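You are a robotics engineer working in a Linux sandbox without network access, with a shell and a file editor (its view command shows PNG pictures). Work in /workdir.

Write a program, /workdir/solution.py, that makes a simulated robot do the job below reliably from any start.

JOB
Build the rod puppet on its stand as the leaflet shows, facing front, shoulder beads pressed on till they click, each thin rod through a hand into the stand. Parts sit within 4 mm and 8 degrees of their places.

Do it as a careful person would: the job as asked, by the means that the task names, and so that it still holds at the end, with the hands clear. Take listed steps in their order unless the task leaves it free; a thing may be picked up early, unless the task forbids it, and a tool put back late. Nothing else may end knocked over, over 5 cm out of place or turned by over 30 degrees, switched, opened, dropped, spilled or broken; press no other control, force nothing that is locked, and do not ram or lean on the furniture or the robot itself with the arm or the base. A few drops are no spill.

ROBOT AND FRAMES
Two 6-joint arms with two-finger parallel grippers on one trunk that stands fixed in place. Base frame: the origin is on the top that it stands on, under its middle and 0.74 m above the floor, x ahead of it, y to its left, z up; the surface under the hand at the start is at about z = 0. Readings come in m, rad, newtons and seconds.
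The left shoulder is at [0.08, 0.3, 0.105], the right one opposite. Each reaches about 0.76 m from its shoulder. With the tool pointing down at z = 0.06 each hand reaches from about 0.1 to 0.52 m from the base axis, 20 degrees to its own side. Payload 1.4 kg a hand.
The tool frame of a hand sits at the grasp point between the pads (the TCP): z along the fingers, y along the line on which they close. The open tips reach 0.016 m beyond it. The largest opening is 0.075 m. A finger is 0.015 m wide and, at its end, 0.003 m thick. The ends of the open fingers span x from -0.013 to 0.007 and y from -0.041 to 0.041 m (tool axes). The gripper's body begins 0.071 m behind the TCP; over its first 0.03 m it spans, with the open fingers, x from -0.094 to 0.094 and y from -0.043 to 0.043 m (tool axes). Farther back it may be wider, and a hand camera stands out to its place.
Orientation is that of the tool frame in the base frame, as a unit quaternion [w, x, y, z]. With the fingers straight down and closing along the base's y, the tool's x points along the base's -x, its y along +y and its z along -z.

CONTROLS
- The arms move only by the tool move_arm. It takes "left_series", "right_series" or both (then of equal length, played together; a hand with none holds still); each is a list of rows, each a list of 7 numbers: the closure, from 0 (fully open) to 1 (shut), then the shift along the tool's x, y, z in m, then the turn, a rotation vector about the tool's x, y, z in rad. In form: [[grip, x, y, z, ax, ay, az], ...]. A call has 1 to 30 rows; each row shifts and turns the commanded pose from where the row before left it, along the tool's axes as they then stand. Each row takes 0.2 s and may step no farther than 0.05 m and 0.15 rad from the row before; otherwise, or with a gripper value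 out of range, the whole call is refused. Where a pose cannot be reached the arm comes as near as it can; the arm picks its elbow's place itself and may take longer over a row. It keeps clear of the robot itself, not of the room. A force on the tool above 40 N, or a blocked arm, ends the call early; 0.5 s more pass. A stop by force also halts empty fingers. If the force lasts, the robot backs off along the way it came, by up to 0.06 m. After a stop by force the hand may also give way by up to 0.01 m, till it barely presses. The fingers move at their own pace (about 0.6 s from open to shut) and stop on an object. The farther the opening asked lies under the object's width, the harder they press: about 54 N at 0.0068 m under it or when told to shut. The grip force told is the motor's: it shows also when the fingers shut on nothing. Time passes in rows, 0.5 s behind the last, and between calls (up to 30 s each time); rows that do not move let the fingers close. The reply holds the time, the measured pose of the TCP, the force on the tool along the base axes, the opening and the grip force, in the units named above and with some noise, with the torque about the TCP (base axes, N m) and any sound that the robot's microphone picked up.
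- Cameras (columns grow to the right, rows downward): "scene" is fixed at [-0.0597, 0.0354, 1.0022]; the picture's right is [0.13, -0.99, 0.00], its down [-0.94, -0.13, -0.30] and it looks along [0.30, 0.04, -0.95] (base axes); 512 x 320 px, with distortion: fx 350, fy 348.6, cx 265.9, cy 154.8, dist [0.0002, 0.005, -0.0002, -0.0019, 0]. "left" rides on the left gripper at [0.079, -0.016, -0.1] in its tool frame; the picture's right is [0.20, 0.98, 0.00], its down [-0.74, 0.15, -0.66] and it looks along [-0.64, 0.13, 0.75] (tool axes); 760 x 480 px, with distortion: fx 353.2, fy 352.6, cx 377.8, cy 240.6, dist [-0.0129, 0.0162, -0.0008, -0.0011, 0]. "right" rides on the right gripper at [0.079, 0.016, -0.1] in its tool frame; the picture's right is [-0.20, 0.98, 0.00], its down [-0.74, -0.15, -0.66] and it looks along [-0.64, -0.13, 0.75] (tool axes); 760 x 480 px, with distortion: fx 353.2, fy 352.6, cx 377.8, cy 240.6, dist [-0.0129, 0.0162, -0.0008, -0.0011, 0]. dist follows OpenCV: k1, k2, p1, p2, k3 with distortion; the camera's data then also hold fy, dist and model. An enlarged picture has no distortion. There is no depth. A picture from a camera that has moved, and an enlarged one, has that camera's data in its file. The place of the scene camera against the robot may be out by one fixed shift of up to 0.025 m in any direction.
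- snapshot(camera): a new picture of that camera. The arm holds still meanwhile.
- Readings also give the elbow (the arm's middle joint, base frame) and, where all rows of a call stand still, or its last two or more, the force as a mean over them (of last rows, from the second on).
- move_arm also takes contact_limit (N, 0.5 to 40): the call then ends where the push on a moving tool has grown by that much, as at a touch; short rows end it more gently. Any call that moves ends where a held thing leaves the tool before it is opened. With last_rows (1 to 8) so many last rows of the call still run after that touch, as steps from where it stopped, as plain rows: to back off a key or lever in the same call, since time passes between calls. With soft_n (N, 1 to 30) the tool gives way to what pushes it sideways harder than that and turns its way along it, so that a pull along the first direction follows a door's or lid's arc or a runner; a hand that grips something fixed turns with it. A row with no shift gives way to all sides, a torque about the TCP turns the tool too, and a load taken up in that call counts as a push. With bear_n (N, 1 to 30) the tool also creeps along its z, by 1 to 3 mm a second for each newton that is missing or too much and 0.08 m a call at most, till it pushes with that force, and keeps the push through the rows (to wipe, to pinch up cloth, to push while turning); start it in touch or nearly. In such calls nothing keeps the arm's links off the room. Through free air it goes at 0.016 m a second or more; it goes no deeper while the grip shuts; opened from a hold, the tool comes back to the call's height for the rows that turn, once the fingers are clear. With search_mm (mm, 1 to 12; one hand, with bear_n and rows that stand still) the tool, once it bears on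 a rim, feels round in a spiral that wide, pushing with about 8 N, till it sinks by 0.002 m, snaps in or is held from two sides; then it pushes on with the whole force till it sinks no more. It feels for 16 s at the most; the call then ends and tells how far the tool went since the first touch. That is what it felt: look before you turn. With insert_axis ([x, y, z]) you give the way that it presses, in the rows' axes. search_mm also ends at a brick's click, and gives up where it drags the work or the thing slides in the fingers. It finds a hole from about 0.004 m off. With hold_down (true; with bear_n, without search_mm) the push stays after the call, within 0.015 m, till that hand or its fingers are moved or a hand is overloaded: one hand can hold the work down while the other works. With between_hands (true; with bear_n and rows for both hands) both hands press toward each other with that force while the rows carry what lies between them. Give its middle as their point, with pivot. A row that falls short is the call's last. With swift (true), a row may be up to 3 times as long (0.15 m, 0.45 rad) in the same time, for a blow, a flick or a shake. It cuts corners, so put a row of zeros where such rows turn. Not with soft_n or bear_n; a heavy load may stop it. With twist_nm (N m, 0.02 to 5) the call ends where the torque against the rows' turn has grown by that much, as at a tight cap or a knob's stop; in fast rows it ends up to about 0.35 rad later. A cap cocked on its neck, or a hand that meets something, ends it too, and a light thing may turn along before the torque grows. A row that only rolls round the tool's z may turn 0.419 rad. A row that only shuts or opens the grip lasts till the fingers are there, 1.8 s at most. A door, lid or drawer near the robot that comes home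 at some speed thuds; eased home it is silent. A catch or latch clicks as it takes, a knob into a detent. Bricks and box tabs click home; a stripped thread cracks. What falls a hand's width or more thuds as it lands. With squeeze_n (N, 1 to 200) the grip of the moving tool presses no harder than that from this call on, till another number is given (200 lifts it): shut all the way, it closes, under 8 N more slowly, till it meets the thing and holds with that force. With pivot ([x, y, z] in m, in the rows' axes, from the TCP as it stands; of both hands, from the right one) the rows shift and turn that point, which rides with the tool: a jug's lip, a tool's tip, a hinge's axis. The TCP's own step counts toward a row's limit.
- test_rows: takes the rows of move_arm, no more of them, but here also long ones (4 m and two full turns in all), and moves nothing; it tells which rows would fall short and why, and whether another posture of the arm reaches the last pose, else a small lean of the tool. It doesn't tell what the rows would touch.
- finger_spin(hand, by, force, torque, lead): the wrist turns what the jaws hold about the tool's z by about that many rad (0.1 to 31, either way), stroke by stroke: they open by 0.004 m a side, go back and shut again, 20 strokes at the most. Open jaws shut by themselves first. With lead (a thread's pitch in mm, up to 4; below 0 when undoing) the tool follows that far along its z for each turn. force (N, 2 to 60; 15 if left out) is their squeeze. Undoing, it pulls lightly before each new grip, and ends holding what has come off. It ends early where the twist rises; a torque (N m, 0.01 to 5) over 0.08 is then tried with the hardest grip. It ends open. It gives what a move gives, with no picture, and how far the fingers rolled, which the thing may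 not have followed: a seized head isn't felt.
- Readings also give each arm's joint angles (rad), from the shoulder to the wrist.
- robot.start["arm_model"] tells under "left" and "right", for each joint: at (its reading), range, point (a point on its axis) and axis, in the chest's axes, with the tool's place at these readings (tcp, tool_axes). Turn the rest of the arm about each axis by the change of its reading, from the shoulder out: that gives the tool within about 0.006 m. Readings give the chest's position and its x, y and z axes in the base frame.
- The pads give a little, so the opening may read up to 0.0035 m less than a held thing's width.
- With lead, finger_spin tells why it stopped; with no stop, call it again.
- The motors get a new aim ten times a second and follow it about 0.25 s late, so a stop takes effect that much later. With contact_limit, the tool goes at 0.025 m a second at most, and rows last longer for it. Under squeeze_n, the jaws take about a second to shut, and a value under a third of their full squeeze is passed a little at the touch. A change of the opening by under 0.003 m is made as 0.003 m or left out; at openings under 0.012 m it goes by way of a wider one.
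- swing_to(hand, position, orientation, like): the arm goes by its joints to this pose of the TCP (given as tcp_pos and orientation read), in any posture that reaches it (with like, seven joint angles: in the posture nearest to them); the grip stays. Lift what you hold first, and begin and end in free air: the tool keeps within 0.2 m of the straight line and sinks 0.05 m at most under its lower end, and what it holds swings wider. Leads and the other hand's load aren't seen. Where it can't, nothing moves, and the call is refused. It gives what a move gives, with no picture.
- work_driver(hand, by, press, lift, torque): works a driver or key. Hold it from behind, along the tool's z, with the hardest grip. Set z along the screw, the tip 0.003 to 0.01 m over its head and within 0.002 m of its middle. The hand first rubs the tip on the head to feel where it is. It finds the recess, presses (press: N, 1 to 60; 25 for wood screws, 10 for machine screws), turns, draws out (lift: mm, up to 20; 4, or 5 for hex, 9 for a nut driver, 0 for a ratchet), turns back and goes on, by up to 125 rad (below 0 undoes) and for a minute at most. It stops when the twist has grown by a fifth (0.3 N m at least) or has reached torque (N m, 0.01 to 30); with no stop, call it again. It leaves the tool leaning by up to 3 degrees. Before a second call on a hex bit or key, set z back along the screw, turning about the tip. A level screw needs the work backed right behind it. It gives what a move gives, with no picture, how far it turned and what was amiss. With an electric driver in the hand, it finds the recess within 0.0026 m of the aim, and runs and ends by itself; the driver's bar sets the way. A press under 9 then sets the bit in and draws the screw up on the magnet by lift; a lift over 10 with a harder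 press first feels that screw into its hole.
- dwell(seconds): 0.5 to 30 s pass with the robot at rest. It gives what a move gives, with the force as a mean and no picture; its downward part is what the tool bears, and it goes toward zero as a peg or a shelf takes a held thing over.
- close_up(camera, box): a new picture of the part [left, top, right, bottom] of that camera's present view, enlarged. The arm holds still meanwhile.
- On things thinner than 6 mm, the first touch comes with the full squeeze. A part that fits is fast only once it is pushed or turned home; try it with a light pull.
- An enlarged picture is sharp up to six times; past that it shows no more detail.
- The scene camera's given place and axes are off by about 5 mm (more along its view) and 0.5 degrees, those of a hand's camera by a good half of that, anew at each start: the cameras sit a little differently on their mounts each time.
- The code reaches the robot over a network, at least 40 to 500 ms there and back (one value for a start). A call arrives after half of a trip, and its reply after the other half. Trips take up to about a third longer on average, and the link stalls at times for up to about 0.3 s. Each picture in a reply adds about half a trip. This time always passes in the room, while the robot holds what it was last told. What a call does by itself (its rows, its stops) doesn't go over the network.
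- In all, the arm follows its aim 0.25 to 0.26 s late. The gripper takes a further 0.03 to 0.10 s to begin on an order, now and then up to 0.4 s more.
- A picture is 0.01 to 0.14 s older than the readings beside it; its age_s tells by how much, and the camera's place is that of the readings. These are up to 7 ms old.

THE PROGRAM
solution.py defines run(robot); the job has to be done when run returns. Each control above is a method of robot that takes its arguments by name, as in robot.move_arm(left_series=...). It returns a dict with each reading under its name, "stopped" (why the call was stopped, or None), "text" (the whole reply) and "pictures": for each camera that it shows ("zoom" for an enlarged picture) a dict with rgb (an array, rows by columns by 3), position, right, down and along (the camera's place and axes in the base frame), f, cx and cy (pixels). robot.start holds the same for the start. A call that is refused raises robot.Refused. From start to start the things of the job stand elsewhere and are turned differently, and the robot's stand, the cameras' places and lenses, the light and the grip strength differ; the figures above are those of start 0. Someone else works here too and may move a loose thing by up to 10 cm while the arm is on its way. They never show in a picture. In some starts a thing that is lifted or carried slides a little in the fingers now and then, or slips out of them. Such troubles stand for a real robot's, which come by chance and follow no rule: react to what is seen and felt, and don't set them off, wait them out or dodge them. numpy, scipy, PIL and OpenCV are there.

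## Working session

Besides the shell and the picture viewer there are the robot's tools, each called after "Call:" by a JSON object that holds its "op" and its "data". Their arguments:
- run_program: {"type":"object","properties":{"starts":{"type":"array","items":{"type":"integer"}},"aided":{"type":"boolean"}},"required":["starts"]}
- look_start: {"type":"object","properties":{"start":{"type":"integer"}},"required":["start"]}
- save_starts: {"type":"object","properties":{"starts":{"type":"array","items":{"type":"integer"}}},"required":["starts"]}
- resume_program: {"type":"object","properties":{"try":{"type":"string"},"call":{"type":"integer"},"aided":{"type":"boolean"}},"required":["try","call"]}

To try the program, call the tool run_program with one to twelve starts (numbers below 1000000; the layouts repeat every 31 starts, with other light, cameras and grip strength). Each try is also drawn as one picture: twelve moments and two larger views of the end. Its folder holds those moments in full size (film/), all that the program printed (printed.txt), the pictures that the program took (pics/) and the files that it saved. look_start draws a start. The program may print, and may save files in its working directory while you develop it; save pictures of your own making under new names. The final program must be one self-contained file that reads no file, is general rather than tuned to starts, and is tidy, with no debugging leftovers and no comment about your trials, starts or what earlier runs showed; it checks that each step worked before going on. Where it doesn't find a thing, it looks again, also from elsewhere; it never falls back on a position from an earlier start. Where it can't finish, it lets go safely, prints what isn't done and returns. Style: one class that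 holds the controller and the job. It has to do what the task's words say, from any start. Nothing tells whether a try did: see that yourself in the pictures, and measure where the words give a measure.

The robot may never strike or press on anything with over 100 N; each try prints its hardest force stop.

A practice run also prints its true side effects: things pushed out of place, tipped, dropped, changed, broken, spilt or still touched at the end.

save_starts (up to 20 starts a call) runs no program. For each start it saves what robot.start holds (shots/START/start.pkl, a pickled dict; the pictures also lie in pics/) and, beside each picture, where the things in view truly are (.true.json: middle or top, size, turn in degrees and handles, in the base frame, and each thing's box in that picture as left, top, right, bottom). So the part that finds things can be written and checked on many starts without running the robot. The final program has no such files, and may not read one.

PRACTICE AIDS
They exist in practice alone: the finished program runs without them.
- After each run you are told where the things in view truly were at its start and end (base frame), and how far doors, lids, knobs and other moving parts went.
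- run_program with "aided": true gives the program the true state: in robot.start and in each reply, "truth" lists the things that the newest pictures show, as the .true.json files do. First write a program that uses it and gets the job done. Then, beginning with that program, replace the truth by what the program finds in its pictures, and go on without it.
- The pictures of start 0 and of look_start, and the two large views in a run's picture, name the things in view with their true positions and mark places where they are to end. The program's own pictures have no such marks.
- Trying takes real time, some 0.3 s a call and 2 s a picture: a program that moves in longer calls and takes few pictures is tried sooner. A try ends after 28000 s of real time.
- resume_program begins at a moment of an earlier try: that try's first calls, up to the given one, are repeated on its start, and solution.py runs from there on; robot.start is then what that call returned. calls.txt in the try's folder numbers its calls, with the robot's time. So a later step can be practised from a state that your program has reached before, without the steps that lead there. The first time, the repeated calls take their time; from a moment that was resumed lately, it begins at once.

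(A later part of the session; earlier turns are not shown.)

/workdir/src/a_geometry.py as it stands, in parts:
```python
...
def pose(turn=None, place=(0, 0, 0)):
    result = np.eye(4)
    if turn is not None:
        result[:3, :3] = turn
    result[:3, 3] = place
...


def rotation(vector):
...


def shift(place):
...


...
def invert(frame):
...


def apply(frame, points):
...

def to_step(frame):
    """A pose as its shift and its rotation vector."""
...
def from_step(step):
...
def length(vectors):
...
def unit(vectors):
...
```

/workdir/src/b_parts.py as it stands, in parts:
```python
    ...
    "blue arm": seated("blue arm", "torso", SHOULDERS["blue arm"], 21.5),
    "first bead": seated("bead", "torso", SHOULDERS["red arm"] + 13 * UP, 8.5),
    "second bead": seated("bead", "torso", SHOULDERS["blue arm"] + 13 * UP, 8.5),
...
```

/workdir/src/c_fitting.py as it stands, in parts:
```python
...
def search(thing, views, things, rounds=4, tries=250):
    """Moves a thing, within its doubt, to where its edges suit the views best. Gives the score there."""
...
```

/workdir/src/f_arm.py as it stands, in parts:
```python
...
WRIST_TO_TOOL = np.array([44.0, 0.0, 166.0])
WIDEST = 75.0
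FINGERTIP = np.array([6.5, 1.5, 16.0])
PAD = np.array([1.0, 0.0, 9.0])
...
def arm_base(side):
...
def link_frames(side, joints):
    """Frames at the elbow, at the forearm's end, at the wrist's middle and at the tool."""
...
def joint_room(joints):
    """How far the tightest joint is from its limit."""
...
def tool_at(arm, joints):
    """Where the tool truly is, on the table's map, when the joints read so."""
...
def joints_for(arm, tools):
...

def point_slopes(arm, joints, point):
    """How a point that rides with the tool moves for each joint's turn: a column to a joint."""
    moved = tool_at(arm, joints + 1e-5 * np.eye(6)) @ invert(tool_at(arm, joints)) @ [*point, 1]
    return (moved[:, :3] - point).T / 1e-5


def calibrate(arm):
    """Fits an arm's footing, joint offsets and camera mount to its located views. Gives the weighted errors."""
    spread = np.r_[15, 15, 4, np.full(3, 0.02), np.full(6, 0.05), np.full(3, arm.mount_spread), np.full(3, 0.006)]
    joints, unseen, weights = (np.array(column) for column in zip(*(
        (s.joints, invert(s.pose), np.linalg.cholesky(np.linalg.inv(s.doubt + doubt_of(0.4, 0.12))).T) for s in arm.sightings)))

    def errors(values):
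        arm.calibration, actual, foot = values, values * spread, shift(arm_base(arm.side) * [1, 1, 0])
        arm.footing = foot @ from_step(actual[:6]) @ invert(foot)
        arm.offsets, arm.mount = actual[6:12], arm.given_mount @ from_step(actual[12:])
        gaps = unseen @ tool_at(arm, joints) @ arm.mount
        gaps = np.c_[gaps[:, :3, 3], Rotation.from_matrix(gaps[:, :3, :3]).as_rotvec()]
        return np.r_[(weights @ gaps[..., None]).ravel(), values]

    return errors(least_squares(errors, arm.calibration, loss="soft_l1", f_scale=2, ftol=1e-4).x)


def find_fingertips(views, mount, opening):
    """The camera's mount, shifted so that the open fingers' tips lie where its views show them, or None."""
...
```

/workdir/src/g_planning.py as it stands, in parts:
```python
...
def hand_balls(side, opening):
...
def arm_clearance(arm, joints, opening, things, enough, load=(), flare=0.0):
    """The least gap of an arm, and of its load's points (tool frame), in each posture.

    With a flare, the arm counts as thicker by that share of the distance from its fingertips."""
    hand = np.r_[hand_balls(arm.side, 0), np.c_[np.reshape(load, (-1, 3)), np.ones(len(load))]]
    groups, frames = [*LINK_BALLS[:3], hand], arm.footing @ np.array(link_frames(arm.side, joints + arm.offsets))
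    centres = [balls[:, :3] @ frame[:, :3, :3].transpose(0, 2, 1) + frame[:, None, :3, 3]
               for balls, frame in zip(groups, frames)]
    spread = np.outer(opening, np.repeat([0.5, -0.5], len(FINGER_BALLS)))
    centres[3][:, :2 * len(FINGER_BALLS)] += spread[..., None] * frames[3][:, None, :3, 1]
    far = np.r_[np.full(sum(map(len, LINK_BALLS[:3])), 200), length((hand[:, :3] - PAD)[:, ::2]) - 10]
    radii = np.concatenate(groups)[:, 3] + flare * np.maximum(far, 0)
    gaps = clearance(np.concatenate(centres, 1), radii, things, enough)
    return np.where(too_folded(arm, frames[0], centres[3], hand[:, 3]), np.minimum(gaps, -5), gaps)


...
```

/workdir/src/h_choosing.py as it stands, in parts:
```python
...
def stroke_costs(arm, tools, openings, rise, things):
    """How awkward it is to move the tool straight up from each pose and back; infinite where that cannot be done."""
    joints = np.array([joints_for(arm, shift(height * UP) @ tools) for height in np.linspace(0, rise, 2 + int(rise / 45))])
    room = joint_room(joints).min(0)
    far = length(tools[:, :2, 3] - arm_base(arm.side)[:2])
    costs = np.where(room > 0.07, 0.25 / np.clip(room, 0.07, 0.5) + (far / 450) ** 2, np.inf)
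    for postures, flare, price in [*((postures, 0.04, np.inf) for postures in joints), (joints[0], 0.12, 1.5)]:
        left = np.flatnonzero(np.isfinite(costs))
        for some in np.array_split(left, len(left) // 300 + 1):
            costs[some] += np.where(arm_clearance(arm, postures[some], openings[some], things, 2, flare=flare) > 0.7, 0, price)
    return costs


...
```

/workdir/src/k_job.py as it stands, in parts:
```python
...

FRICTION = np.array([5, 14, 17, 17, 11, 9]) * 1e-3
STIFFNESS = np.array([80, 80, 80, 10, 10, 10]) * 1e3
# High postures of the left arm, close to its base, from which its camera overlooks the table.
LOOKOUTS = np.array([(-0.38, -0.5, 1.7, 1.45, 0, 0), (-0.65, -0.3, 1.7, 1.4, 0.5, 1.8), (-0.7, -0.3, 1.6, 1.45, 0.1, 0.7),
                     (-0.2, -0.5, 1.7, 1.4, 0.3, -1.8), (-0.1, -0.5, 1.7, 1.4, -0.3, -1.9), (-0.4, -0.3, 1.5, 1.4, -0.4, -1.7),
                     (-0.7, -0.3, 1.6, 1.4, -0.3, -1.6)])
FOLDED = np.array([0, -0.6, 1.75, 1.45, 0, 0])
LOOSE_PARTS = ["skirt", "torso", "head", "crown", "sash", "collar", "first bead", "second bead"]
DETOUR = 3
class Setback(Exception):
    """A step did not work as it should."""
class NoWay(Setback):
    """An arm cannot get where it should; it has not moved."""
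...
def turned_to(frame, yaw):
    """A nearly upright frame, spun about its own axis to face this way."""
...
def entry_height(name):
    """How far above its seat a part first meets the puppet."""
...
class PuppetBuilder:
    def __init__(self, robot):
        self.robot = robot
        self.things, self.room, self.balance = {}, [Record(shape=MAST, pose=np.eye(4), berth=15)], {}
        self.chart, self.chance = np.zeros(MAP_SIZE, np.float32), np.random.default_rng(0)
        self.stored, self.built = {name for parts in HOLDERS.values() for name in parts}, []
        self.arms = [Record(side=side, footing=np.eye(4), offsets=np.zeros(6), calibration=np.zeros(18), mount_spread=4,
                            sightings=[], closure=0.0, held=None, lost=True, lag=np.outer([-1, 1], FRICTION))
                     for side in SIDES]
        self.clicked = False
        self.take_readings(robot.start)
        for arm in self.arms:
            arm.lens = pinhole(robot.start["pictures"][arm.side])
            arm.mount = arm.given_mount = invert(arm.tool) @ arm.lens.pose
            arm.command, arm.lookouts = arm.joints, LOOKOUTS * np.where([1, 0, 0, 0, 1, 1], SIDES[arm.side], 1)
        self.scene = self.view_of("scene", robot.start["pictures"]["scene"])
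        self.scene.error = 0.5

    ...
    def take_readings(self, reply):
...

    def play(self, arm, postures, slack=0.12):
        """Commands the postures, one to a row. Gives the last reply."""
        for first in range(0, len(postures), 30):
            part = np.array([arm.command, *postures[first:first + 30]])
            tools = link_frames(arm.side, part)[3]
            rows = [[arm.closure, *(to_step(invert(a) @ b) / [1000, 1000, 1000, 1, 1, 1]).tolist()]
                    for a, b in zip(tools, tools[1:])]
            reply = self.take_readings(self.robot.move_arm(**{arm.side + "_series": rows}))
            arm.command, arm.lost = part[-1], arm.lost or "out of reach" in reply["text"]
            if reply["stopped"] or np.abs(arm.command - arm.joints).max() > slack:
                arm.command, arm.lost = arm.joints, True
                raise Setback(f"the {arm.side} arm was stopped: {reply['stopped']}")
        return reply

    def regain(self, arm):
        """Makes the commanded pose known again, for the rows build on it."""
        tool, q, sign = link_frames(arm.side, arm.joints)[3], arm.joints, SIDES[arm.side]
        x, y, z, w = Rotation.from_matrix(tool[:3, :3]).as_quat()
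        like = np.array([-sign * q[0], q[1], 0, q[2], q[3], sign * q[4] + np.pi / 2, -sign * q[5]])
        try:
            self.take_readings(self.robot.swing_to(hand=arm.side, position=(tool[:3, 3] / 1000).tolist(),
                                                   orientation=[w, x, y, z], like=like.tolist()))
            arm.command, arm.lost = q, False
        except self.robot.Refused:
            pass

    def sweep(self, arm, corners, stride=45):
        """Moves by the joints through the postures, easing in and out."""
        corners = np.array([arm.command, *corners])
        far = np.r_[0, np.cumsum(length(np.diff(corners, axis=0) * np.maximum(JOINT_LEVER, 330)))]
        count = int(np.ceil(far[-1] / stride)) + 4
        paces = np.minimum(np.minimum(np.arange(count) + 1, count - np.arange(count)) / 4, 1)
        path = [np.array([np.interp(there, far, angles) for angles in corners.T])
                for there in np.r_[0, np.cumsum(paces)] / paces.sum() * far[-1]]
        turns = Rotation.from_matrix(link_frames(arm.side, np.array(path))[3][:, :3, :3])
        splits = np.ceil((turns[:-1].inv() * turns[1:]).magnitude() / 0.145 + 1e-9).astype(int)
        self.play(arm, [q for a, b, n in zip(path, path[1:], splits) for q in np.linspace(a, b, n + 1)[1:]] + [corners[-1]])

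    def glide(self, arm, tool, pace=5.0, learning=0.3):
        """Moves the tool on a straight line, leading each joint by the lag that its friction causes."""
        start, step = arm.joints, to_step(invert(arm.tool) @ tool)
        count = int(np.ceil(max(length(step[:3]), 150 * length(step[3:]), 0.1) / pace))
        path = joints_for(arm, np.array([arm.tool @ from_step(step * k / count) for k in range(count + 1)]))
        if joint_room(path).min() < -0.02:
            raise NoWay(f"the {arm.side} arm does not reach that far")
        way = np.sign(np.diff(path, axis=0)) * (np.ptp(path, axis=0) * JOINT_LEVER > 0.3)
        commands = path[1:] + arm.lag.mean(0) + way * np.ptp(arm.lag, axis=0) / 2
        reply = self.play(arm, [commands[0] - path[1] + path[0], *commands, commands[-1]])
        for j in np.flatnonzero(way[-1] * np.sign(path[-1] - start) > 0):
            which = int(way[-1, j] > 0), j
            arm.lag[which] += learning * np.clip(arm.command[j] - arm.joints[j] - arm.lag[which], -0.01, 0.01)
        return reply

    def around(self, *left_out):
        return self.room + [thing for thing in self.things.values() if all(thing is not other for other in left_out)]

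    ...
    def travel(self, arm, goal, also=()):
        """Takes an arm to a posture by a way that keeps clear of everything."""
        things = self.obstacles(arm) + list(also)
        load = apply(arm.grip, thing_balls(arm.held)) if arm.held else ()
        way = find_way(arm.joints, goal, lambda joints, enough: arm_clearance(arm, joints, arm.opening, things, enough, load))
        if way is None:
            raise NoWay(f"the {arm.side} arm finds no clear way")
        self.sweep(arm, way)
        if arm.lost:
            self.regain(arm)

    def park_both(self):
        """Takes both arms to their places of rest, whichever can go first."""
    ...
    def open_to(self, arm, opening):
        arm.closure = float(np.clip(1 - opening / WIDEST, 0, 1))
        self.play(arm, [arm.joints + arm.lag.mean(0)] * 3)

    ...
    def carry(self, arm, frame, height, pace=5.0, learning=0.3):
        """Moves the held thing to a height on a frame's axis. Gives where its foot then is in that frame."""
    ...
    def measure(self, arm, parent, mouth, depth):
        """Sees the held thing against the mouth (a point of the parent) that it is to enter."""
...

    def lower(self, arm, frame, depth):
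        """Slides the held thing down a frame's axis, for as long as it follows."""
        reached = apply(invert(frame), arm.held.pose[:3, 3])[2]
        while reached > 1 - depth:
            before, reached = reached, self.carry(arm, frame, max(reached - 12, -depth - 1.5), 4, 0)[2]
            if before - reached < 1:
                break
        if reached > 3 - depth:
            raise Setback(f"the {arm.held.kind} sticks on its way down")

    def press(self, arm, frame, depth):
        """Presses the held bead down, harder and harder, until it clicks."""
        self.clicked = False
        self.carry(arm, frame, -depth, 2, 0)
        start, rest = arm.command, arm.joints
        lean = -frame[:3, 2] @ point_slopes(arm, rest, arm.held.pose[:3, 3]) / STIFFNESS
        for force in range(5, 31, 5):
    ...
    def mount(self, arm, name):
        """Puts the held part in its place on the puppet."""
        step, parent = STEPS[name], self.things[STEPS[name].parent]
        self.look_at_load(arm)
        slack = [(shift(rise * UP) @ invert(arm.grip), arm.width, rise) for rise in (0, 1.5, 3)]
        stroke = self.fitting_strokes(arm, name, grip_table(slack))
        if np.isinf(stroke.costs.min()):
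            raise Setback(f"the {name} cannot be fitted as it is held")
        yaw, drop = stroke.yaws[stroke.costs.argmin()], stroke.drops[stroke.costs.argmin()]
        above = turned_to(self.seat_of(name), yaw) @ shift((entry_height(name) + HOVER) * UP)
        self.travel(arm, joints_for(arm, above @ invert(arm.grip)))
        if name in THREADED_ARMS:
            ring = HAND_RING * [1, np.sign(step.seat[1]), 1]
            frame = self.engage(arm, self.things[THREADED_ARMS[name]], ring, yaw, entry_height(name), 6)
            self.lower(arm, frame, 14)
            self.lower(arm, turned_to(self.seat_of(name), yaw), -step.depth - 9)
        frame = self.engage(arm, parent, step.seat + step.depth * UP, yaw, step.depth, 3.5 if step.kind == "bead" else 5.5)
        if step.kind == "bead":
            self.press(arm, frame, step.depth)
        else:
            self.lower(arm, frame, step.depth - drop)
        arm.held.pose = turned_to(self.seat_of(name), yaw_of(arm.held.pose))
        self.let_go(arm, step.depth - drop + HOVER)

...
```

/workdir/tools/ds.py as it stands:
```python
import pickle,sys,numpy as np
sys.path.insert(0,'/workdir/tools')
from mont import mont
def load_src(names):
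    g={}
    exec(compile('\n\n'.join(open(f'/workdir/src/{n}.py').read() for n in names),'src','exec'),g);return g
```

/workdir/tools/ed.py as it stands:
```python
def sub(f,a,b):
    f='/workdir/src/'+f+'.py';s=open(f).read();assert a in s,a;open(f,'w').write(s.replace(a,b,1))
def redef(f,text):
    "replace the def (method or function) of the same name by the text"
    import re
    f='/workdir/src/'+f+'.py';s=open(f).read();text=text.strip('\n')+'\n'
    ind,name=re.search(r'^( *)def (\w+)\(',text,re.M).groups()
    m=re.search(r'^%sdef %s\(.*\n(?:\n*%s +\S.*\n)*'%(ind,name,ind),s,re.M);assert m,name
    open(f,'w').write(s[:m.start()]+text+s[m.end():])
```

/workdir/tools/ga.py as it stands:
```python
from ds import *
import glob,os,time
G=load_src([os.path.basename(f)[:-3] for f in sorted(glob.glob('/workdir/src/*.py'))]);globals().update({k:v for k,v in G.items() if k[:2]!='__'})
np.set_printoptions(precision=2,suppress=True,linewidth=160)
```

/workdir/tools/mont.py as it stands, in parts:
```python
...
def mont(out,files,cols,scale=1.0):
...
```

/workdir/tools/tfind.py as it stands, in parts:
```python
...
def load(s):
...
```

```bash
cd /workdir && cat > tools/lg.sh <<'E'
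#!/bin/bash
# lg.sh run from to : compact log
awk -v a=$2 -v b=$3 '$1+0>=a && $1+0<=b' /workdir/runs/$1/log.txt | cut -c1-4,10-190 | sed 's/ F (.*op.*//; s/-0\.0/0/g; s/\b0\.0\b/0/g' | tr -s ' ' | awk '{if($2=="carry"){$1="";$2="";printf " >%s",$0}else printf "\n%s",$0}' | tr -s ' '; echo
E
chmod +x tools/lg.sh; tools/lg.sh 013_start0 170 200; tools/lg.sh 013_start3 210 230;  tools/lg.sh 013_start4 208 230; tools/lg.sh 013_start5 340 400 | grep -v fit
```

```text
 171 fit lr main rod s80/81 d(-1.6 -1.8 0) r(-0.6 0.6 0) sash s59/179 d(-0.1 -3.9 -0.7) r(-1.0 -1.5 0)
 171 measured (-0.3 4.8 16.6) tilt (-1.9 0.7) (0.2 0) > 7.0 (-1.9 0 8.2)
 174 fit lr main rod s73/85 d(-0.3 0 0) r(0.1 0 0) sash s66/183 d(-0.5 0 -0.4) r(2.4 2.3 0)
 174 measured (0.7 1.7 7.8) tilt (2.1 -2.2) (0.2 -0.1) > 4.0 (-1.3 -0.9 5.0) > 3.0 (0.5 -0.4 4.5) > 2.5 (-0.1 -0.9 2.3) > 2.0 (-0.3 0.9 0.6) > 2.0 (-0.4 0.7 1.0) > -5.5 (-0.1 -0.7 -3.7) > -15.7 (-0.5 -0.5 -14.3) > -26.3 (0.7 -2.8 -16.6) > -28.6 (0.5 -5.8 -17.8) > -29.8 (1.1 -5.4 -18.1)
 184 SETBACK add_part Setback the sash sticks on its way down
 184 ERROR [('add_part', 1904), ('mount', 1864), ('lower', 1830)] Setback('the sash sticks on its way down')

 210 fit lr main rod s76/73 d(0 0.1 -0.1) r(-0.2 -0.1 0) torso s60/446 d(0.9 -3.6 1.2) r(0.1 0.3 0.3)
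 210 measured (-4.9 -1.9 17.0) tilt (0.7 1.4) (0.1 0.6) > 7.0 (1.5 0.2 6.2)
 213 fit lr main rod s70/51 d(1.6 0.7 0.1) r(0 -0.5 0) torso s60/473 d(-0.3 -1.2 0.2) r(0.2 0 -0.3)
 213 measured (-2.3 0.7 6.3) tilt (0.3 0.2) (-0.4 0.5) > 4.0 (0.3 0.7 3.1) > 3.0 (-0.1 1.2 3.8) > 2.5 (1.1 0.2 0.5) > 2.0 (1.1 0.3 1.4) > 2.0 (0.4 -0.3 1.7) > -5.5 (-0.3 0.4 -5.8) > -17.8 (-0.6 0.1 -17.8) > -29.8 (-0.5 1.5 -28.8) > -40.8 (-1.2 -1.7 -39.4) > -51.4 (-0.7 1.7 -51.1) > -63.1 (-0.8 -1.2 -52.1)
 224 SETBACK add_part Setback the torso sticks on its way down
 224 ERROR [('add_part', 1904), ('mount', 1864), ('lower', 1830)] Setback('the torso sticks on its way down')

 208 fit rsl main rod s76/106 d(0.8 6.6 -0.3) r(1.8 -0.4 0) sash s52/215 d(-5.0 0 1.2) r(1.0 -1.8 0.1)
 208 measured (6.8 2.8 17.3) tilt (-1.8 0.7) (0.1 0.2) > 7.0 (1.5 -1.8 5.6)
 211 fit rl main rod s74/65 d(1.2 2.0 0.1) r(0.4 -0.3 0) sash s63/169 d(0.1 -0.4 0.1) r(-1.2 2.1 0)
 211 measured (0.6 -1.1 5.6) tilt (2.2 1.6) (-0.2 -0.2) > 4.0 (-0.7 -0.9 1.8) > 3.0 (1.1 0.8 0.8) > 2.5 (1.0 0.4 0.5) > 2.0 (-0.7 -0.6 2.1) > 2.0 (-0.3 -0.3 1.9) > -5.5 (1.5 0 -5.7) > -17.7 (0.4 0.1 -19.3) > -31.3 (1.0 -2.6 -20.3) > -32.3 (0.2 -2.8 -21.6) > -33.6 (1.7 -4.2 -22.0)
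 221 SETBACK add_part Setback the sash sticks on its way down
 221 ERROR [('add_part', 1904), ('mount', 1864), ('lower', 1830)] Setback('the sash sticks on its way down')
 > 7.0 (0.7 0.2 5.7)
 342 measured (2.1 -1.3 4.8) tilt (0.1 0.4) (-0.2 0.2) > 4.0 (-0.2 0.1 4.7) > 3.0 (0.5 -0.5 2.9) > -3.5 (0.4 -0.7 -0.6) > -6.5 (4.0 -4.0 -0.9) > 7.0 (0.5 -0.7 7.4)
 349 measured (1.5 -1.5 7.8) tilt (-0.2 0.4) (-0.3 0) > 4.0 (1.4 0.9 3.9) > 3.0 (1.3 1.2 3.1) > 2.5 (1.4 0.7 1.9) > 2.0 (0 -0.1 1.6) > -3.5 (0 0.2 -2.3) > -8.5 (1.8 -1.1 -7.1)
 358 TEXT heard: snap
 359 let go
 364 home first bead True (-1.3 0.5 1.4 0.4 0.2 -110.2)
 364 === STEP second bead cpu 61
 366 plan second bead right tilt -42 w14 cost 4.8 at(506 -414 -0) ()
 376 picked op 12.4 off (-0.1 0 0.7)
 384 measured (-1.8 4.1 4.0) tilt (0 -0.5) (0.2 -0.3) > 4.0 (-2.7 1.6 2.2) > 3.0 (-1.5 0.4 4.8) > 2.5 (-1.4 0.6 1.0) > 2.0 (-1.7 0.1 2.8) > 2.0 (-0.6 0.3 2.5) > -3.5 (0.6 -0.2 -1.7) > -6.5 (-2.0 -1.1 -1.8) > -8.5 (-0.9 -3.1 -2.4)
 398 REFUSED move_arm row 1 steps farther than a row can; nothing moved
 398 ERROR [('add_part', 1904), ('mount', 1862), ('press', 1842), ('play', 1265)] Refused('row 1 steps farther than a row can; nothing moved')
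```

```bash
cd /workdir && tools/lg.sh 013_start2 138 160; cat > tmp/t.py <<'E'
import sys;sys.path.insert(0,'/workdir/tools')
from ga import *
def seg(P,a,b):
    d=b-a;t=np.clip((P-a)@d/(d@d),0,1);return length(P-a-t[:,None]*d)
for f in sys.argv[1:]:
 for p in pickle.load(open(f+'/plays.pkl','rb')):
  if 'out of reach' in p['text']:
    q=p['q'];side=p['side'];F=link_frames(side,q);H=hand_balls(side,55);P=apply(F[3],H[:,:3]);r=H[:,3];base=arm_base(side);sh=base+20*np.array([np.cos(q[0]),np.sin(q[0]),0])
    print(p['call'],q,p['P'][-1],[F[k][:3,3].round() for k in range(4)],(seg(P,base*[1,1,0],base)-r).min(),(seg(P,sh,F[0][:3,3])-r).min(),(seg(P,F[0][:3,3],apply(F[1],(0,0,-60)))-r).min(),(length(P[:,:2])-r).min(),(P[:,2]-r).min(),P[-1],P[-1,2]-r[-1])
E
python tmp/t.py runs/013_start2; tools/lg.sh 013_start1 185 210
```

```text
 139 fit l skirt s65/223 d(-0.3 1.4 1.3) r(0.4 -0.8 0)
 139 home skirt True (0.5 -1.3 1.3 -1.0 0 -100.2)
 139 === STEP sash cpu 36
 141 plan sash right tilt -48 w39 cost 5.7 at(131 -124 0) ()
 146 fit r sash s68/111 d(-2.5 2.3 0.1) r(0 0 0)
 148 TEXT right hand out of reach, approached as far as the arm can: row 4 (row 4: the arm would meet the robot's body; short by 0.006 m and 0 rad)
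 150 fit r sash s64/117 d(-0.7 0.7 0) r(0 0 0)
 152 SETBACK pick Setback the right arm was stopped: None
 152 ERROR [('add_part', 1898), ('pick', 1724), ('glide', 1305), ('play', 1269)] Setback('the right arm was stopped: None')
148 [ 1.9  -0.3   2.53  1.05 -0.79  1.74] [ 1.89 -0.27  2.56  1.   -0.8   1.73] [array([  79., -356.,  357.]), array([   5., -137.,  255.]), array([   8., -147.,  181.]), array([  95., -132.,   34.])] 106.24460016788885 87.6871963014761 61.364489310876394 95.79481377044492 17.348550377343322 [ -47.74 -145.03   50.74] 27.736826725177693
 > 2.5 (-0.5 -0.1 2.4) > -5.5 (-0.4 0.2 -4.7) > -16.7 (0.1 -0.7 -16.9) > -28.9 (-0.2 -0.2 -29.0) > -41.0 (-0.2 -1.2 -40.0) > -52.0 (-0.6 -1.0 -51.0) > -63.0 (-1.0 -0.7 -63.0) > -75.0 (-1.3 -0.7 -73.9) > -85.9 (-0.8 -0.7 -86.3) > -93.5 (-1.1 -0.1 -92.1)
 194 let go
 198 fit r sash s80/96 d(0.2 0.2 1.2) r(0 0.3 0)
 198 home sash True (-0.2 -0.2 1.2 -0.1 -0.3 70.2)
 198 === STEP torso cpu 50
 201 plan torso right tilt -53 w64 cost 7.7 at(321 247 0) ()
 205 fit r torso s11/260 d(-4.2 -2.9 -0.1) r(0 0 -6.5)
 205 SETBACK pick Missing the torso is not where it was
 205 ERROR [('add_part', 1898), ('pick', 1719), ('inspect', 1711)] Missing('the torso is not where it was')
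```

```bash
cd /workdir && cat > tmp/exp.py <<'E'
b.park_both();a=b.arms[1];rng=np.random.default_rng(1);L=[]
for q0 in ([0.9,-0.5,1.75,1.2,0,0],):
  b.travel(a,np.array(q0))
  while len(L)<500:
    q=rng.uniform([0.3,-1,1.0,-0.5,-1.3,-1.9],[2.4,1.0,2.9,1.5,1.3,1.9])
    F=link_frames('right',q);T=F[3]
    if not(T[0,3]<200 and min(length(f[:2,3]) for f in F)<230) or arm_clearance(a,q[None],a.opening,[],30)[0]<3 or (T[2,3]>200 and rng.random()<.7): continue
    P=link_frames('right',np.linspace(a.command,q,31))[3]
    rows=[[0,*(to_step(invert(x)@y)/[1000,1000,1000,1,1,1]).tolist()] for x,y in zip(P,P[1:])]
    L.append((a.command,q,b.robot.r.test_rows(right_series=rows)['text']))
pickle.dump(L,open('/workdir/tmp/self2.pkl','wb'))
E
```

```text
(no output)
```

Call:
{"op": "resume_program", "data": {"try": "011_start0", "call": 311}}

```text
start 0: the program ran to its end; ended at 566 s after 504 calls; force stops 0; side effects: none; picture: runs/015_start0/film.png
truly, at the start (base frame, m): thick main rod middle [0.392, -0.166, 0.101], turned -99.0 degrees; batik puppet skirt middle [0.185, 0.06, 0.039], turned -83.0 degrees; red sash ring middle [0.247, 0.126, 0.007], turned 142.0 degrees; green puppet torso middle [0.341, 0.271, 0.027], turned -53.0 degrees; blue collar middle [0.241, 0.307, 0.006], turned -45.0 degrees; white-faced puppet head middle [0.334, 0.16, 0.036], turned 126.0 degrees; gold puppet crown middle [0.393, 0.372, 0.021], turned 37.0 degrees; red-cuffed puppet arm middle [0.117, -0.109, 0.054], turned -64.0 degrees; thin hand rod middle [0.379, -0.243, 0.07], turned -99.0 degrees; blue-cuffed puppet arm middle [0.157, -0.192, 0.054], turned -64.0 degrees; thin hand rod middle [0.368, -0.312, 0.07], turned -99.0 degrees; red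 shoulder bead middle [0.26, -0.335, 0.008], turned -99.0 degrees; red shoulder bead middle [0.298, -0.358, 0.008], turned 131.0 degrees; rod holder middle [0.375, -0.239, 0.013], turned -99.0 degrees; red paint tin middle [0.604, -0.388, 0.025], turned -99.0 degrees; white paint tin middle [0.568, -0.449, 0.025], turned -59.0 degrees
truly, at the end (base frame, m): thick main rod middle [0.346, 0.019, 0.101], turned -67.0 degrees; batik puppet skirt middle [0.346, 0.019, 0.065], turned -23.0 degrees; red sash ring middle [0.346, 0.019, 0.111], turned 83.0 degrees; green puppet torso middle [0.346, 0.02, 0.145], turned -102.0 degrees; blue collar middle [0.241, 0.307, 0.006], turned -45.0 degrees; white-faced puppet head middle [0.334, 0.16, 0.036], turned 126.0 degrees; gold puppet crown middle [0.393, 0.372, 0.021], turned 37.0 degrees; red-cuffed puppet arm middle [0.333, 0.059, 0.133], turned -104.0 degrees; thin hand rod middle [0.379, -0.243, 0.07], turned -99.0 degrees; blue-cuffed puppet arm middle [0.318, -0.012, 0.132], turned -98.0 degrees; thin hand rod middle [0.368, -0.312, 0.07], turned -99.0 degrees; arm holder middle [0.145, -0.147, 0.042], turned -64.0 degrees; rod holder middle [0.375, -0.239, 0.013], turned -99.0 degrees
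```

```bash
cd /workdir && rm tmp/exp.py; cat > tmp/t.py <<'E'
import sys;sys.path.insert(0,'/workdir/tools')
from ga import *
import re
L=pickle.load(open('tmp/self2.pkl','rb'))
ok,bad=[],[]
for c,q,t in L:
    m=re.search(r"row (\d+): ([^;]*);",t);Q=np.linspace(c,q,31)
    if not m: ok+=list(Q[10::4])
    elif 'body' in m.group(2): k=int(m.group(1));bad.append(Q[k]);ok.append(Q[k-1])
print(len(ok),len(bad))
def balls(q):
    F=link_frames('right',q);return [np.c_[apply(f,B[:,:3]),B[:,3]] for f,B in zip(F,[*LINK_BALLS[:3],hand_balls('right',30)])]
def feat(q):
    B=np.concatenate(balls(q));g=length(B[:,:2])-B[:,3];k=g.argmin();return g[k],*B[k,:3],k
a=Record(side='right',footing=np.eye(4),offsets=np.zeros(6))
im=np.full((400,1000,3),255,np.uint8)
for Q,c in((ok,(0,160,0)),(bad,(255,0,0))):
    for q in Q:
        g,x,y,z,k=feat(q);cc=(0,0,255) if c[0] and arm_clearance(a,q[None],30,[],30)[0]<0 else c
        cv2.circle(im,(int(g*2.5),int(400-z*.6)),2,cc,-1);u=unit([x,y])*g;cv2.circle(im,(int(750-u[1]*1.5),int(200-u[0]*1.5)),2,cc,-1)
for g in(50,100,150): cv2.line(im,(int(g*2.5),0),(int(g*2.5),400),(0,0,0));cv2.circle(im,(750,200),int(g*1.5),(0,0,0))
mont('tmp/m.png',[im],1);pickle.dump((ok,bad),open('tmp/self3.pkl','wb'))
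E
python tmp/t.py
```

```text
1845 195
```

View /workdir/tmp/m.png

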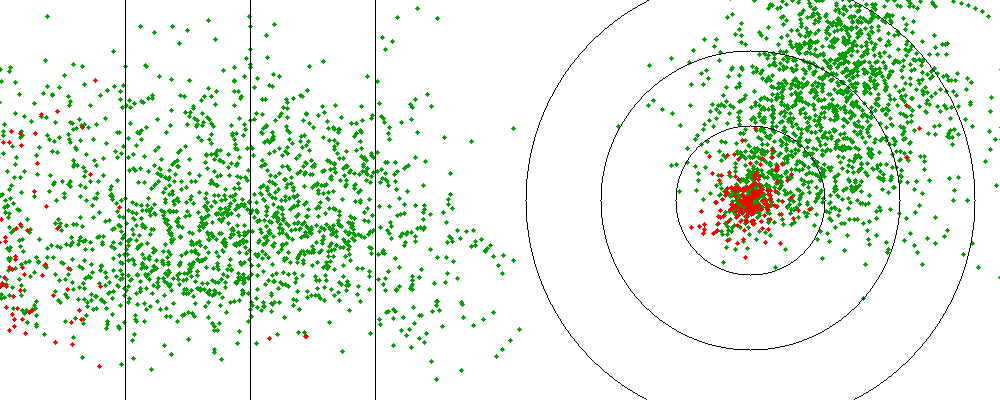

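```bash
cd /workdir && cat > tmp/t.py <<'E'
import sys;sys.path.insert(0,'/workdir/tools')
from ga import *
ok,bad=pickle.load(open('tmp/self3.pkl','rb'))
def seg(P,a,b):
    d=b-a;t=np.clip((P-a)@d/(d@d),0,1);return length(P-a-t[:,None]*d)
def feat(q):
    side='right';F=link_frames(side,q);H=hand_balls(side,30);P=apply(F[3],H[:,:3]);r=H[:,3];base=arm_base(side);sh=base+20*np.array([np.cos(q[0]),np.sin(q[0]),0])
    return np.r_[(seg(P,base*[1,1,0],base)-r).min(),(seg(P,sh,F[0][:3,3])-r).min(),(seg(P,F[0][:3,3],apply(F[1],(0,0,-60)))-r).min(),min((length(P[:,:2])-r).min(),length(F[2][:2,3])-60,length(F[1][:2,3])-50),P[-1],F[3][:3,3]].round()
for q in bad+[np.array([1.9,-.3,2.53,1.05,-.79,1.74])]:
    f=feat(q)
    if f[3]>60: print(q,f)
print()
O=[(q,feat(q)) for q in ok]
for q,f in sorted([o for o in O if o[1][4]<60],key=lambda o:o[1][6])[:7]: print(q,f)
for q,f in sorted([o for o in O if o[1][7]<60],key=lambda o:o[1][9])[:5]: print(q,f)
E
python tmp/t.py
```

```text
[ 1.45  0.5   1.55  0.47  0.19 -0.5 ] [348. 261.  72.  89. 141.  62.  95. 109. 198.  56.]
[ 2.14 -0.61  2.86  0.6  -0.82 -1.55] [  88.   69.   76.  108.  123. -162.  194.  113. -101.   63.]
[ 1.03 -0.01  2.43  1.16  0.41  0.69] [  98.   79.   54.  122.   21. -152.  188.   34. -165.   45.]
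[ 1.86  0.67  1.27  0.53 -0.56  1.44] [ 452.  261.   74.   83. -178.  205.  130.  -56.  269.   88.]
[ 1.13 -0.29  2.64  1.16  0.88  0.77] [  80.   65.   59.  123.   -3. -186.  233.  -41. -167.   95.]
[ 1.9  -0.3   2.53  1.05 -0.79  1.74] [ 108.   89.   62.   87.  -48. -143.   51.   94. -131.   34.]

[ 1.58 -0.42  2.64  0.34 -0.8   0.33] [ 104.   96.   81.   69.   55. -173.   53.  166.  -81.   54.]
[ 1.68  0.01  2.24  0.65 -1.19  0.85] [202. 187.  80. -15.  42. -76.  55. 172. -24.  93.]
[ 1.51 -0.33  2.55  0.31 -0.9   0.89] [188. 168.  83.  57.  44. -79.  55. 184. -47.  71.]
[ 1.5   0.38  1.98 -0.5   0.75 -0.14] [367. 273.  84.  41.  56. 105.  59. -10. 218. 119.]
[ 2.17 -0.4   2.55  0.69  0.71 -1.46] [ 152.  133.   72.   89.    9. -111.   68. -125. -161.   46.]
[ 1.4   0.44  1.92  0.23  1.05 -0.01] [264. 234.  87.  33.  54. -13.  70. -17. 112.  56.]
[ 1.4  -0.7   2.83  0.3  -0.53  1.32] [113.  96.  78.  69.   7. -91.  75. 146. -75.  38.]
[ 1.14  0.16  2.45 -0.14  0.98  0.51] [ 176.  158.   89.   49.   56. -101.   90.   50.   36.   45.]
[ 1.39  0.14  2.04  1.23  0.56 -1.59] [198. 173.  52.  11. 184. -90.  98.  52. -64.  45.]
[ 2.17 -0.4   2.55  0.69  0.71 -1.46] [ 152.  133.   72.   89.    9. -111.   68. -125. -161.   46.]
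[ 1.02 -0.03  2.41  1.16  0.4   0.66] [ 103.   84.   54.  122.   24. -153.  191.   41. -160.   47.]
[ 1.38 -0.29  2.62  0.    0.15  0.99] [188. 167.  79.  34. -25. -77. 117.  59.  23.  56.]
```

```bash
cd /workdir && cat > tmp/t.py <<'E'
import sys;sys.path.insert(0,'/workdir/tools')
from ga import *
ok,bad=pickle.load(open('tmp/self3.pkl','rb'));bad.append(np.array([1.9,-.3,2.53,1.05,-.79,1.74]))
L,oj=pickle.load(open('/workdir/tmp/self.pkl','rb'));m=np.array([-1,1,1,1,-1,-1])
ok+=[q*m for k,q,g,t in L if 'short' not in t];bad+=[q*m for k,q,g,t in L if 'body' in t]
def seg(P,a,b):
    d=b-a;t=np.clip((P-a)@d/(d@d+1e-9),0,1);return length(P-a-t[...,None]*d)
H=hand_balls('right',50);base=arm_base('right')
def pts(Q): F=link_frames('right',np.array(Q));return H[:,:3]@F[3][:,:3,:3].transpose(0,2,1)+F[3][:,None,:3,3],F
Pb,F=pts(bad);keep=((length(Pb[...,:2])-H[:,3]).min(1)>50)&(length(F[2][:,:2,3])>110)&(length(F[1][:,:2,3])>100)&(F[3][:,1,3]<0);Pb=Pb[keep];Po,_=pts(ok);print(len(Pb))
R=[]
for w,z,x in itertools.product((0,30,50,70,100),(0,30,60,90,120),(-20,0,20)):
    a,b=np.array([60+x,-300-w,z]),np.array([60+x,-300+w,z]);fb=(seg(Pb,a,b)-H[:,3]).min(1);fo=(seg(Po,a,b)-H[:,3]).min(1)
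    R.append(((fo<fb[:4].max()).sum(),w,z,x,fb[:4].round().tolist()))
for r in sorted(R)[:5]: print(r)
E
python tmp/t.py
```

```text
27
(np.int64(5), 100, 0, 20, [41.0, 40.0, 50.0, 52.0])
(np.int64(7), 70, 0, 20, [59.0, 57.0, 61.0, 76.0])
(np.int64(7), 100, 0, 0, [30.0, 34.0, 45.0, 59.0])
(np.int64(7), 100, 30, 20, [26.0, 15.0, 22.0, 35.0])
(np.int64(8), 70, 0, 0, [50.0, 51.0, 57.0, 80.0])
```

```bash
cd /workdir && cat > tmp/e1.py <<'E'
import sys;sys.path.insert(0,'/workdir/tools')
from ed import *
sub('b_parts','13 * UP, 8.5)','13.5 * UP, 8)');sub('b_parts','13 * UP, 8.5)','13.5 * UP, 8)')
redef('g_planning','''
def too_folded(arm, elbows, centres, balls):
    """For each posture, whether the hand's balls come so near its own upper arm or base that the robot would stop."""
    local = (centres - elbows[:, None, :3, 3]) @ elbows[:, :3, :3]
    local[..., 2] -= np.clip(local[..., 2], -UPPER_ARM, 0)
    outward = centres - apply(arm.footing, arm_base(arm.side) * [1, 1, 0])
    to_plate = length(outward - np.clip(outward, (0, -85, 20), (0, 85, 20))) + np.maximum(balls[:, 2] + 60, 0)
    return (np.min([length(local), length(outward - 75 * UP) - 15, to_plate], 0) - balls[:, 3]).min(1) < 54
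''')
sub('g_planning','centres[3], hand[:, 3])','centres[3], hand)')
redef('f_arm','''
def point_slopes(arm, joints, point):
    """How a point of the tool shifts and turns, along the map's axes, as each joint turns: a column to a joint."""
    frames = tool_at(arm, joints + 1e-5 * np.eye(7, 6)) @ shift(point)
    turns = Rotation.from_matrix(frames[:6, :3, :3] @ frames[6, :3, :3].T).as_rotvec()
    return np.c_[frames[:6, :3, 3] - frames[6, :3, 3], turns].T / 1e-5


def joint_lags(arm, joints):
    """How far each joint's command must lead it: in the mean, and more than that in the direction of its motion."""
    frames = link_frames(arm.side, joints + 1e-5 * np.eye(7, 6))
    energy = 2 * frames[0][:, 2, 3] + frames[1][:, 2, 3] + 1.3 * (frames[3] @ [-40, 0, -120, 1])[:, 2]
    load = (energy[6] - energy[:6]) * 1e3
    return arm.bias - SAG * load, FRICTION + LOAD_FRICTION * np.abs(load)


def sparing_change(arm, change, point):
    """A change of the joints that does much the same for a point of the tool, but leaves some of them stuck."""
    slopes = point_slopes(arm, arm.joints + change, point) * np.c_[[1, 1, 0.5, 60, 60, 40]]
    sets = np.array(list(itertools.product([0, 1], repeat=6)))
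    options = np.linalg.pinv(slopes * sets[:, None]) @ slopes @ change
    errors = length((options - change) @ slopes.T) ** 2 + sets @ (length(slopes.T) * STOPPING_ERROR) ** 2
    return options[errors.argmin()]
''')
sub('f_arm','WIDEST = 75.0\n','''STIFFNESS = np.array([80, 80, 80, 10, 10, 10]) * 1e3
FRICTION = np.array([2.8, 8.5, 0.2, 10.2, 9.0, 6.8]) * 1e-3
LOAD_FRICTION = np.array([0, 1.33, 2.5, 6.0, 8.0, 0]) * 1e-3
SAG = np.array([0, 0.5, 0.65, 1.0, 11.0, 0]) * 1e-3
STOPPING_ERROR = np.array([1.4, 1.8, 2.4, 3.0, 2.2, 2.2]) * 1e-3
WIDEST = 75.0
''')
sub('k_job','FRICTION = np.array([5, 14, 17, 17, 11, 9]) * 1e-3\nSTIFFNESS = np.array([80, 80, 80, 10, 10, 10]) * 1e3\n','')
sub('k_job','lag=np.outer([-1, 1], FRICTION))','bias=np.zeros(6), shunned=[])')
redef('k_job','''
    def play(self, arm, postures, slack=0.12):
        """Commands the postures in turn, each in as few rows as will do."""
        path = np.array([arm.command, *postures])
        tools = link_frames(arm.side, path)[3]
        steps = np.array([to_step(invert(a) @ b) for a, b in zip(tools, tools[1:])])
        splits = 1 + np.maximum(length(steps[:, :3]) / 48, length(steps[:, 3:]) / 0.145).astype(int)
        path = [joints for a, b, count in zip(path, path[1:], splits) for joints in np.linspace(a, b, count + 1)[1:]]
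        for first in range(0, len(path), 30):
            part = np.array([arm.command, *path[first:first + 30]])
            tools = link_frames(arm.side, part)[3]
            rows = [[arm.closure, *(to_step(invert(a) @ b) / [1000, 1000, 1000, 1, 1, 1]).tolist()]
                    for a, b in zip(tools, tools[1:])]
            reply = self.take_readings(self.robot.move_arm(**{arm.side + "_series": rows}))
            arm.command = part[-1]
            if reply["stopped"] or "out of reach" in reply["text"] or np.abs(arm.command - arm.joints).max() > slack:
                arm.command, arm.lost = arm.joints, True
                arm.shunned.append(arm.joints)
                raise Setback(f"the {arm.side} arm was stopped")
''')
sub('k_job','arm.command, arm.lost = q, False','arm.command, arm.lost, arm.bias = q, False, np.zeros(6)')
redef('k_job','''
    def sweep(self, arm, corners, stride=45):
        """Moves by the joints through the postures, easing in and out."""
        corners = np.array([arm.command, *corners])
        far = np.r_[0, np.cumsum(length(np.diff(corners, axis=0) * np.maximum(JOINT_LEVER, 330)))]
        count = int(np.ceil(far[-1] / stride)) + 4
        paces = np.minimum(np.minimum(np.arange(count) + 1, count - np.arange(count)) / 4, 1)
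        self.play(arm, [[np.interp(there, far, angles) for angles in corners.T]
                        for there in np.cumsum([*paces, 0]) / paces.sum() * far[-1]])
        arm.bias = 0.7 * arm.bias
''')
redef('k_job','''
    def glide(self, arm, tool, pace=5.0, learning=0.3):
        """Moves the tool on a straight line, leading each joint by the lag that its friction causes."""
        start, step = arm.joints, to_step(invert(arm.tool) @ tool)
        shares = np.linspace(0, 1, 2 + int(max(length(step[:3]), 150 * length(step[3:])) / pace))
        path = joints_for(arm, np.array([arm.tool @ from_step(step * share) for share in shares]))
        if joint_room(path).min() < min(-0.02, joint_room(start) - 0.005):
            raise NoWay(f"the {arm.side} arm does not reach that far")
        change = path[-1] - start
        path += np.outer(shares, sparing_change(arm, change, arm.grip[:3, 3] if arm.held else PAD) - change)
        lag, friction = joint_lags(arm, path[-1])
        speeds = np.diff(path, axis=0) * (np.ptp(path, axis=0) > 0.001)
        leads = lag + np.sign(speeds) * friction
        commands = path[1:] + leads + 0.19 * np.clip(speeds, -0.02, 0.02)
        self.play(arm, [start + (lag + 3 * leads[0]) / 4, *commands, commands[-1]])
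        arm.bias = arm.bias + learning * np.clip(path[-1] - arm.joints, -0.008, 0.008) * (speeds[-1] != 0)
''')
sub('k_job','''        self.sweep(arm, way)
        if arm.lost:
            self.regain(arm)
''','''        lag, friction = joint_lags(arm, goal)
        self.sweep(arm, [*way[:-1], goal + lag + friction * np.tanh((goal - [arm.joints, *way][-2]) / 0.02)])
''')
sub('k_job','[arm.joints + arm.lag.mean(0)] * 3','[arm.joints + joint_lags(arm, arm.joints)[0]] * 3')
sub('h_choosing','''    for postures, flare, price in''','''    for trouble in arm.shunned:
        costs += 4 * (np.abs(joints - trouble).max(2) < 0.25).any(0)
    for postures, flare, price in''')
redef('k_job','''
    def engage(self, arm, parent, mouth, yaw, depth):
        """Brings the held thing's foot a little way into, or onto, the parent's mouth. Gives the frame there."""
        for _ in range(8):
            self.measure(arm, parent, mouth, depth)
            frame = turned_to(parent.pose @ shift(mouth), yaw)
            foot = apply(invert(frame), arm.held.pose[:3, 3])
            if not 2 < foot[2] < 12 or length(foot[:2]) > 5:
                self.carry(arm, frame, 8)
                continue
            for _ in range(4):
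                foot = self.carry(arm, frame, 3.5, 2.5)
                if length(foot[:2]) < 0.7 and foot[2] < 6:
                    break
            if any(self.carry(arm, frame, height, 2, 0)[2] < -3.7 for height in (-5.5, -8)):
                return frame
            self.carry(arm, frame, 7, learning=0)
        raise Setback(f"the {arm.held.kind} does not go onto the {parent.kind}")
''')
redef('k_job','''
    def lower(self, arm, frame, depth):
        """Slides the held thing down a frame's axis; where it sticks, eases it and tries it at another slant."""
        reached, slant, stalls = apply(invert(frame), arm.held.pose[:3, 3])[2], np.eye(4), 0
        while reached > 1 - depth and stalls < 14:
            before, aim = reached, max(reached - 14, -depth - 2)
            reached = aim + self.carry(arm, frame @ shift(aim * UP) @ slant, 0, 5, 0)[2]
            if before - reached > 0.3 * (before - aim):
                continue
            if reached < 3.5 - depth:
                break
            stalls += 1
            slant = pose(rotation(0.02 * np.sqrt(stalls - 1) * np.array([np.cos(2.4 * stalls), np.sin(2.4 * stalls), 0])))
            self.carry(arm, frame @ shift((reached + 3) * UP) @ slant, 0, 5, 0)
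        return reached < 3.5 - depth
''')
redef('k_job','''
    def press(self, arm, frame):
        """Presses the held bead straight down, harder and harder, until it clicks. Tells whether it did."""
        self.clicked, first = False, apply(invert(frame), arm.held.pose[:3, 3])
        lean = -frame[:3, 2] @ point_slopes(arm, arm.joints, arm.grip[:3, 3])[:3] / STIFFNESS
        start = arm.joints + joint_lags(arm, arm.joints)[0]
        for force in range(6, 31, 4):
            self.play(arm, np.linspace(arm.command, start + force * lean, 4)[1:], slack=1)
            if self.clicked or length(apply(invert(frame), arm.held.pose[:3, 3])[:2] - first[:2]) > 7:
                break
        self.play(arm, np.linspace(arm.command, start, 6)[1:])
        return self.clicked
''')
sub('k_job','ring, yaw, entry_height(name), 6)','ring, yaw, entry_height(name))')
sub('k_job','yaw, step.depth, 3.5 if step.kind == "bead" else 5.5)','yaw, step.depth)')
sub('k_job','self.press(arm, frame, step.depth)','self.press(arm, frame)')
E
python tmp/e1.py; cat tools/pfit.py tools/shades.py
```

```text
from dv import *
import re
from scipy.spatial import cKDTree
R=np.radians
def shapes_of(text,kinds):
    i=text.index('SHAPES = {');j=text.index('\n}\n',i)
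    items=re.split(r'\n    (?=")',text[i:j])
    g=dict(G);exec(text[:i]+'SHAPES = {'+''.join('\n'+it for it in items[1:] if it.split('"')[1] in kinds)+'\n}',g);return g['SHAPES']
def pfit(regions,obs,iters=5,sig=0.7,write=True):
    """obs: list of (thing, views, others, doubt)"""
    text=open('/workdir/src/b_parts.py').read();sp=[]
    for a,b in regions:
        i=text.index(a);j=text.index(b,i+len(a))
        sp+=[(i+m.start(),i+m.end()) for m in re.finditer(r'-?\d+\.\d+',text[i:j])]
    sp.sort();x0=np.array([float(text[a:b]) for a,b in sp]);x=x0.copy();kinds={o[0].kind for o in obs}
    def mk(x,f='%.4f'):
        t=text
        for (a,b),v in list(zip(sp,x))[::-1]: t=t[:a]+f%v+t[b:]
        return t
    P0=[o[0].pose for o in obs]
    for it in range(iters):
        S=shapes_of(mk(x),kinds);Sp=[shapes_of(mk(x+0.013*e),kinds) for e in np.eye(len(x))]
        nv=sum(len(o[1]) for o in obs);n=len(x)+6*len(obs)+3*nv;H=np.zeros((n,n));b=np.zeros(n);H[:len(x),:len(x)]=np.eye(len(x))/sig**2;b[:len(x)]=(x0-x)/sig**2;c=len(x);rs=[]
        for (t,vs,oth,d),p0 in zip(obs,P0):
            t.shape=S[t.kind];t.doubt=d
            if it==0: search(t,vs,oth)
            refine([t],vs,oth,[(p0,d)]);c0=c;c+=6;H[c0:c,c0:c]=np.linalg.inv(d);b[c0:c]=H[c0:c,c0:c]@to_step(invert(t.pose)@p0)
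            for v in vs:
                H[c:c+3,c:c+3]=np.eye(3)/0.25**2;c+=3;e=expected_edges(t,v,oth,600)
                if not e: continue
                gap,cl=measure_edges(v,e,1.5 if it<2 else 0.8);eye=apply(invert(t.pose),v.pose[:3,3]);spc=max(1.2,2.5*length(t.shape.middle-eye)/v.f)
                loc=apply(invert(t.pose),e.points);nl=e.normals@t.pose[:3,:3];J=np.zeros((len(loc),n))
                for k,s in enumerate(Sp):
                    q=line_points(s[t.kind],eye,spc)[0];dd,ii=cKDTree(q).query(loc);J[:,k]=np.where(dd<0.06,((q[ii]-loc)*nl).sum(1)/0.013,0)
                J[:,c0:c0+6]=(e.moves*e.normals).sum(2).T;J[:,c-3:c]=e.normals
                w=cl**2/(1+(gap/(0.8 if it<2 else 0.4))**2)/0.25**2;H+=J.T*w@J;b+=J.T*w@gap;rs.append(np.sum(np.abs(gap)*cl)/cl.sum())
        x=x+np.linalg.solve(H,b)[:len(x)]
    print(kinds,np.round(rs,2),[round(o[0].support,2) for o in obs])
    S=shapes_of(mk(x),kinds)
    for (t,vs,oth,d),p0 in zip(obs,P0): t.shape=S[t.kind];refine([t],vs,oth,[(p0,d)])
    if write: open('/workdir/src/b_parts.py','w').write(mk(x,'%.1f'))
W={n:tviews(n) for n in('g0','h3','h10')}
flat=doubt_of((2,2,.02),(.02,.02,2))
def ob(n,kind,T,ids,oth=[],d=flat): return (thing_at(kind,T,d),[W[n][i] for i in ids],oth,d)
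def U(x,y,yaw): return upright(x,y,R(yaw-90))
OB=dict(skirt=[ob('g0','skirt',U(185,60,0),(14,16,18))],sash=[ob('g0','sash',U(247,126,0),(20,22,24)),ob('h3','sash',U(259,256,0),(14,19,33))],
 torso=[ob('g0','torso',U(341,271,-53),(26,29,31)),ob('h10','torso',U(582,351,94),(15,17))],collar=[ob('g0','collar',U(241,307,0),(33,35,37,39)),ob('h3','collar',U(236,172,0),(19,23,33))],
 head=[ob('g0','head',U(334,160,126),(41,44,54)),ob('h3','head',U(350.7,238.6,156),(14,16,19))],crown=[ob('g0','crown',U(393,372,0),(46,48,50))],
 bead=[ob('g0','bead',U(260,-335,0),(72,74))],stand=[ob('g0','stand',U(347,18.5,-99.3),(52,54,56,58)),ob('h3','stand',U(382.2,124.4,-99.5),(21,23,25,27))])
OB['arm holder']=[ob('h10','arm holder',U(259.4,-296.1,-91),(19,20,21,22,23,24,26,27,28,31,33,34)),ob('h3','arm holder',U(258,-69,-90),(30,31,32,33,34,35))]
OB['rod holder']=[ob('g0','rod holder',U(374.7,-239.15,-99.3),(76,78,80,66,70)),ob('h10','rod holder',U(365,-351,-100),(21,22,25,26))]
OB['arm']=[ob(n,k,h[0].pose@shift(POSTS[k])@pose(rotation(R([s*1.5,2.6,0]))),ids,[h[0]],doubt_of((1.5,1.5,.3),.4)) for n,h,k,s,ids in(('h10',OB['arm holder'][0],'red arm',1,(20,22,24,26,28)),('h10',OB['arm holder'][0],'blue arm',-1,(30,32,34)),('h3',OB['arm holder'][1],'red arm',1,(31,33,35)),('h3',OB['arm holder'][1],'blue arm',-1,(31,35)))]
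OB['thin rod']=[ob('g0','thin rod',OB['rod holder'][0][0].pose@shift(ROD_HOLES[k]),(66,68,70,76,78,80),[OB['rod holder'][0][0]],doubt_of((1,1,.1),(2.5,2.5,.1))) for k in('first thin rod','second thin rod')]
OB['main rod']=[ob(n,'main rod',h[0].pose@shift(ROD_HOLES['main rod']),ids,[h[0]],doubt_of((1,1,.1),(1,1,.1))) for n,h,ids in(('g0',OB['rod holder'][0],(60,62,64,78)),('h10',OB['rod holder'][1],(22,26)))]
import numpy as np
NAMES='TABLE WOOD GOLD RED GREEN BLUE WHITE BLACK BROWN BATIK GREY BORE'.split()
def gmm(X,k):
    o=np.argsort(X@np.linalg.eigh(np.cov((X*[3,3,1]).T))[1][:,-1]);mu=np.array([c.mean(0) for c in np.array_split(X[o],k)]);sd=np.tile(X.std(0),(k,1));w=np.ones(k)/k
    for _ in range(60):
        p=w*np.exp(-.5*(((X[:,None]-mu)/sd)**2).sum(2))/sd.prod(1);r=p/(p.sum(1,keepdims=True)+0.3);w=r.sum(0)/r.sum();mu=r.T@X/r.sum(0)[:,None];sd=np.sqrt(r.T@X**2/r.sum(0)[:,None]-mu**2+np.array([.02,.02,.06])**2)
    return w,mu,sd
def text(S,K):
    out='SHADES = {\n'
    for c,n in enumerate(NAMES):
        w,mu,sd=gmm(np.concatenate(S[c]),K[c]);sd=np.sqrt(sd**2+np.array([.025,.035,.12])**2)
        rows=['('+', '.join('%.2f'%v for v in(*m,*s))+')' for m,s in zip(mu,sd)]
        out+=f'    {n}: ['+(',\n'+' '*(7+len(n))).join(', '.join(rows[i:i+2]) for i in range(0,len(rows),2))+'],\n'
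    return out+'}\n'
def write(t):
    s=open('/workdir/src/b_parts.py').read();i=s.index('SHADES = {');j=s.index('}\n',i)+2;open('/workdir/src/b_parts.py','w').write(s[:i]+t+s[j:])
```

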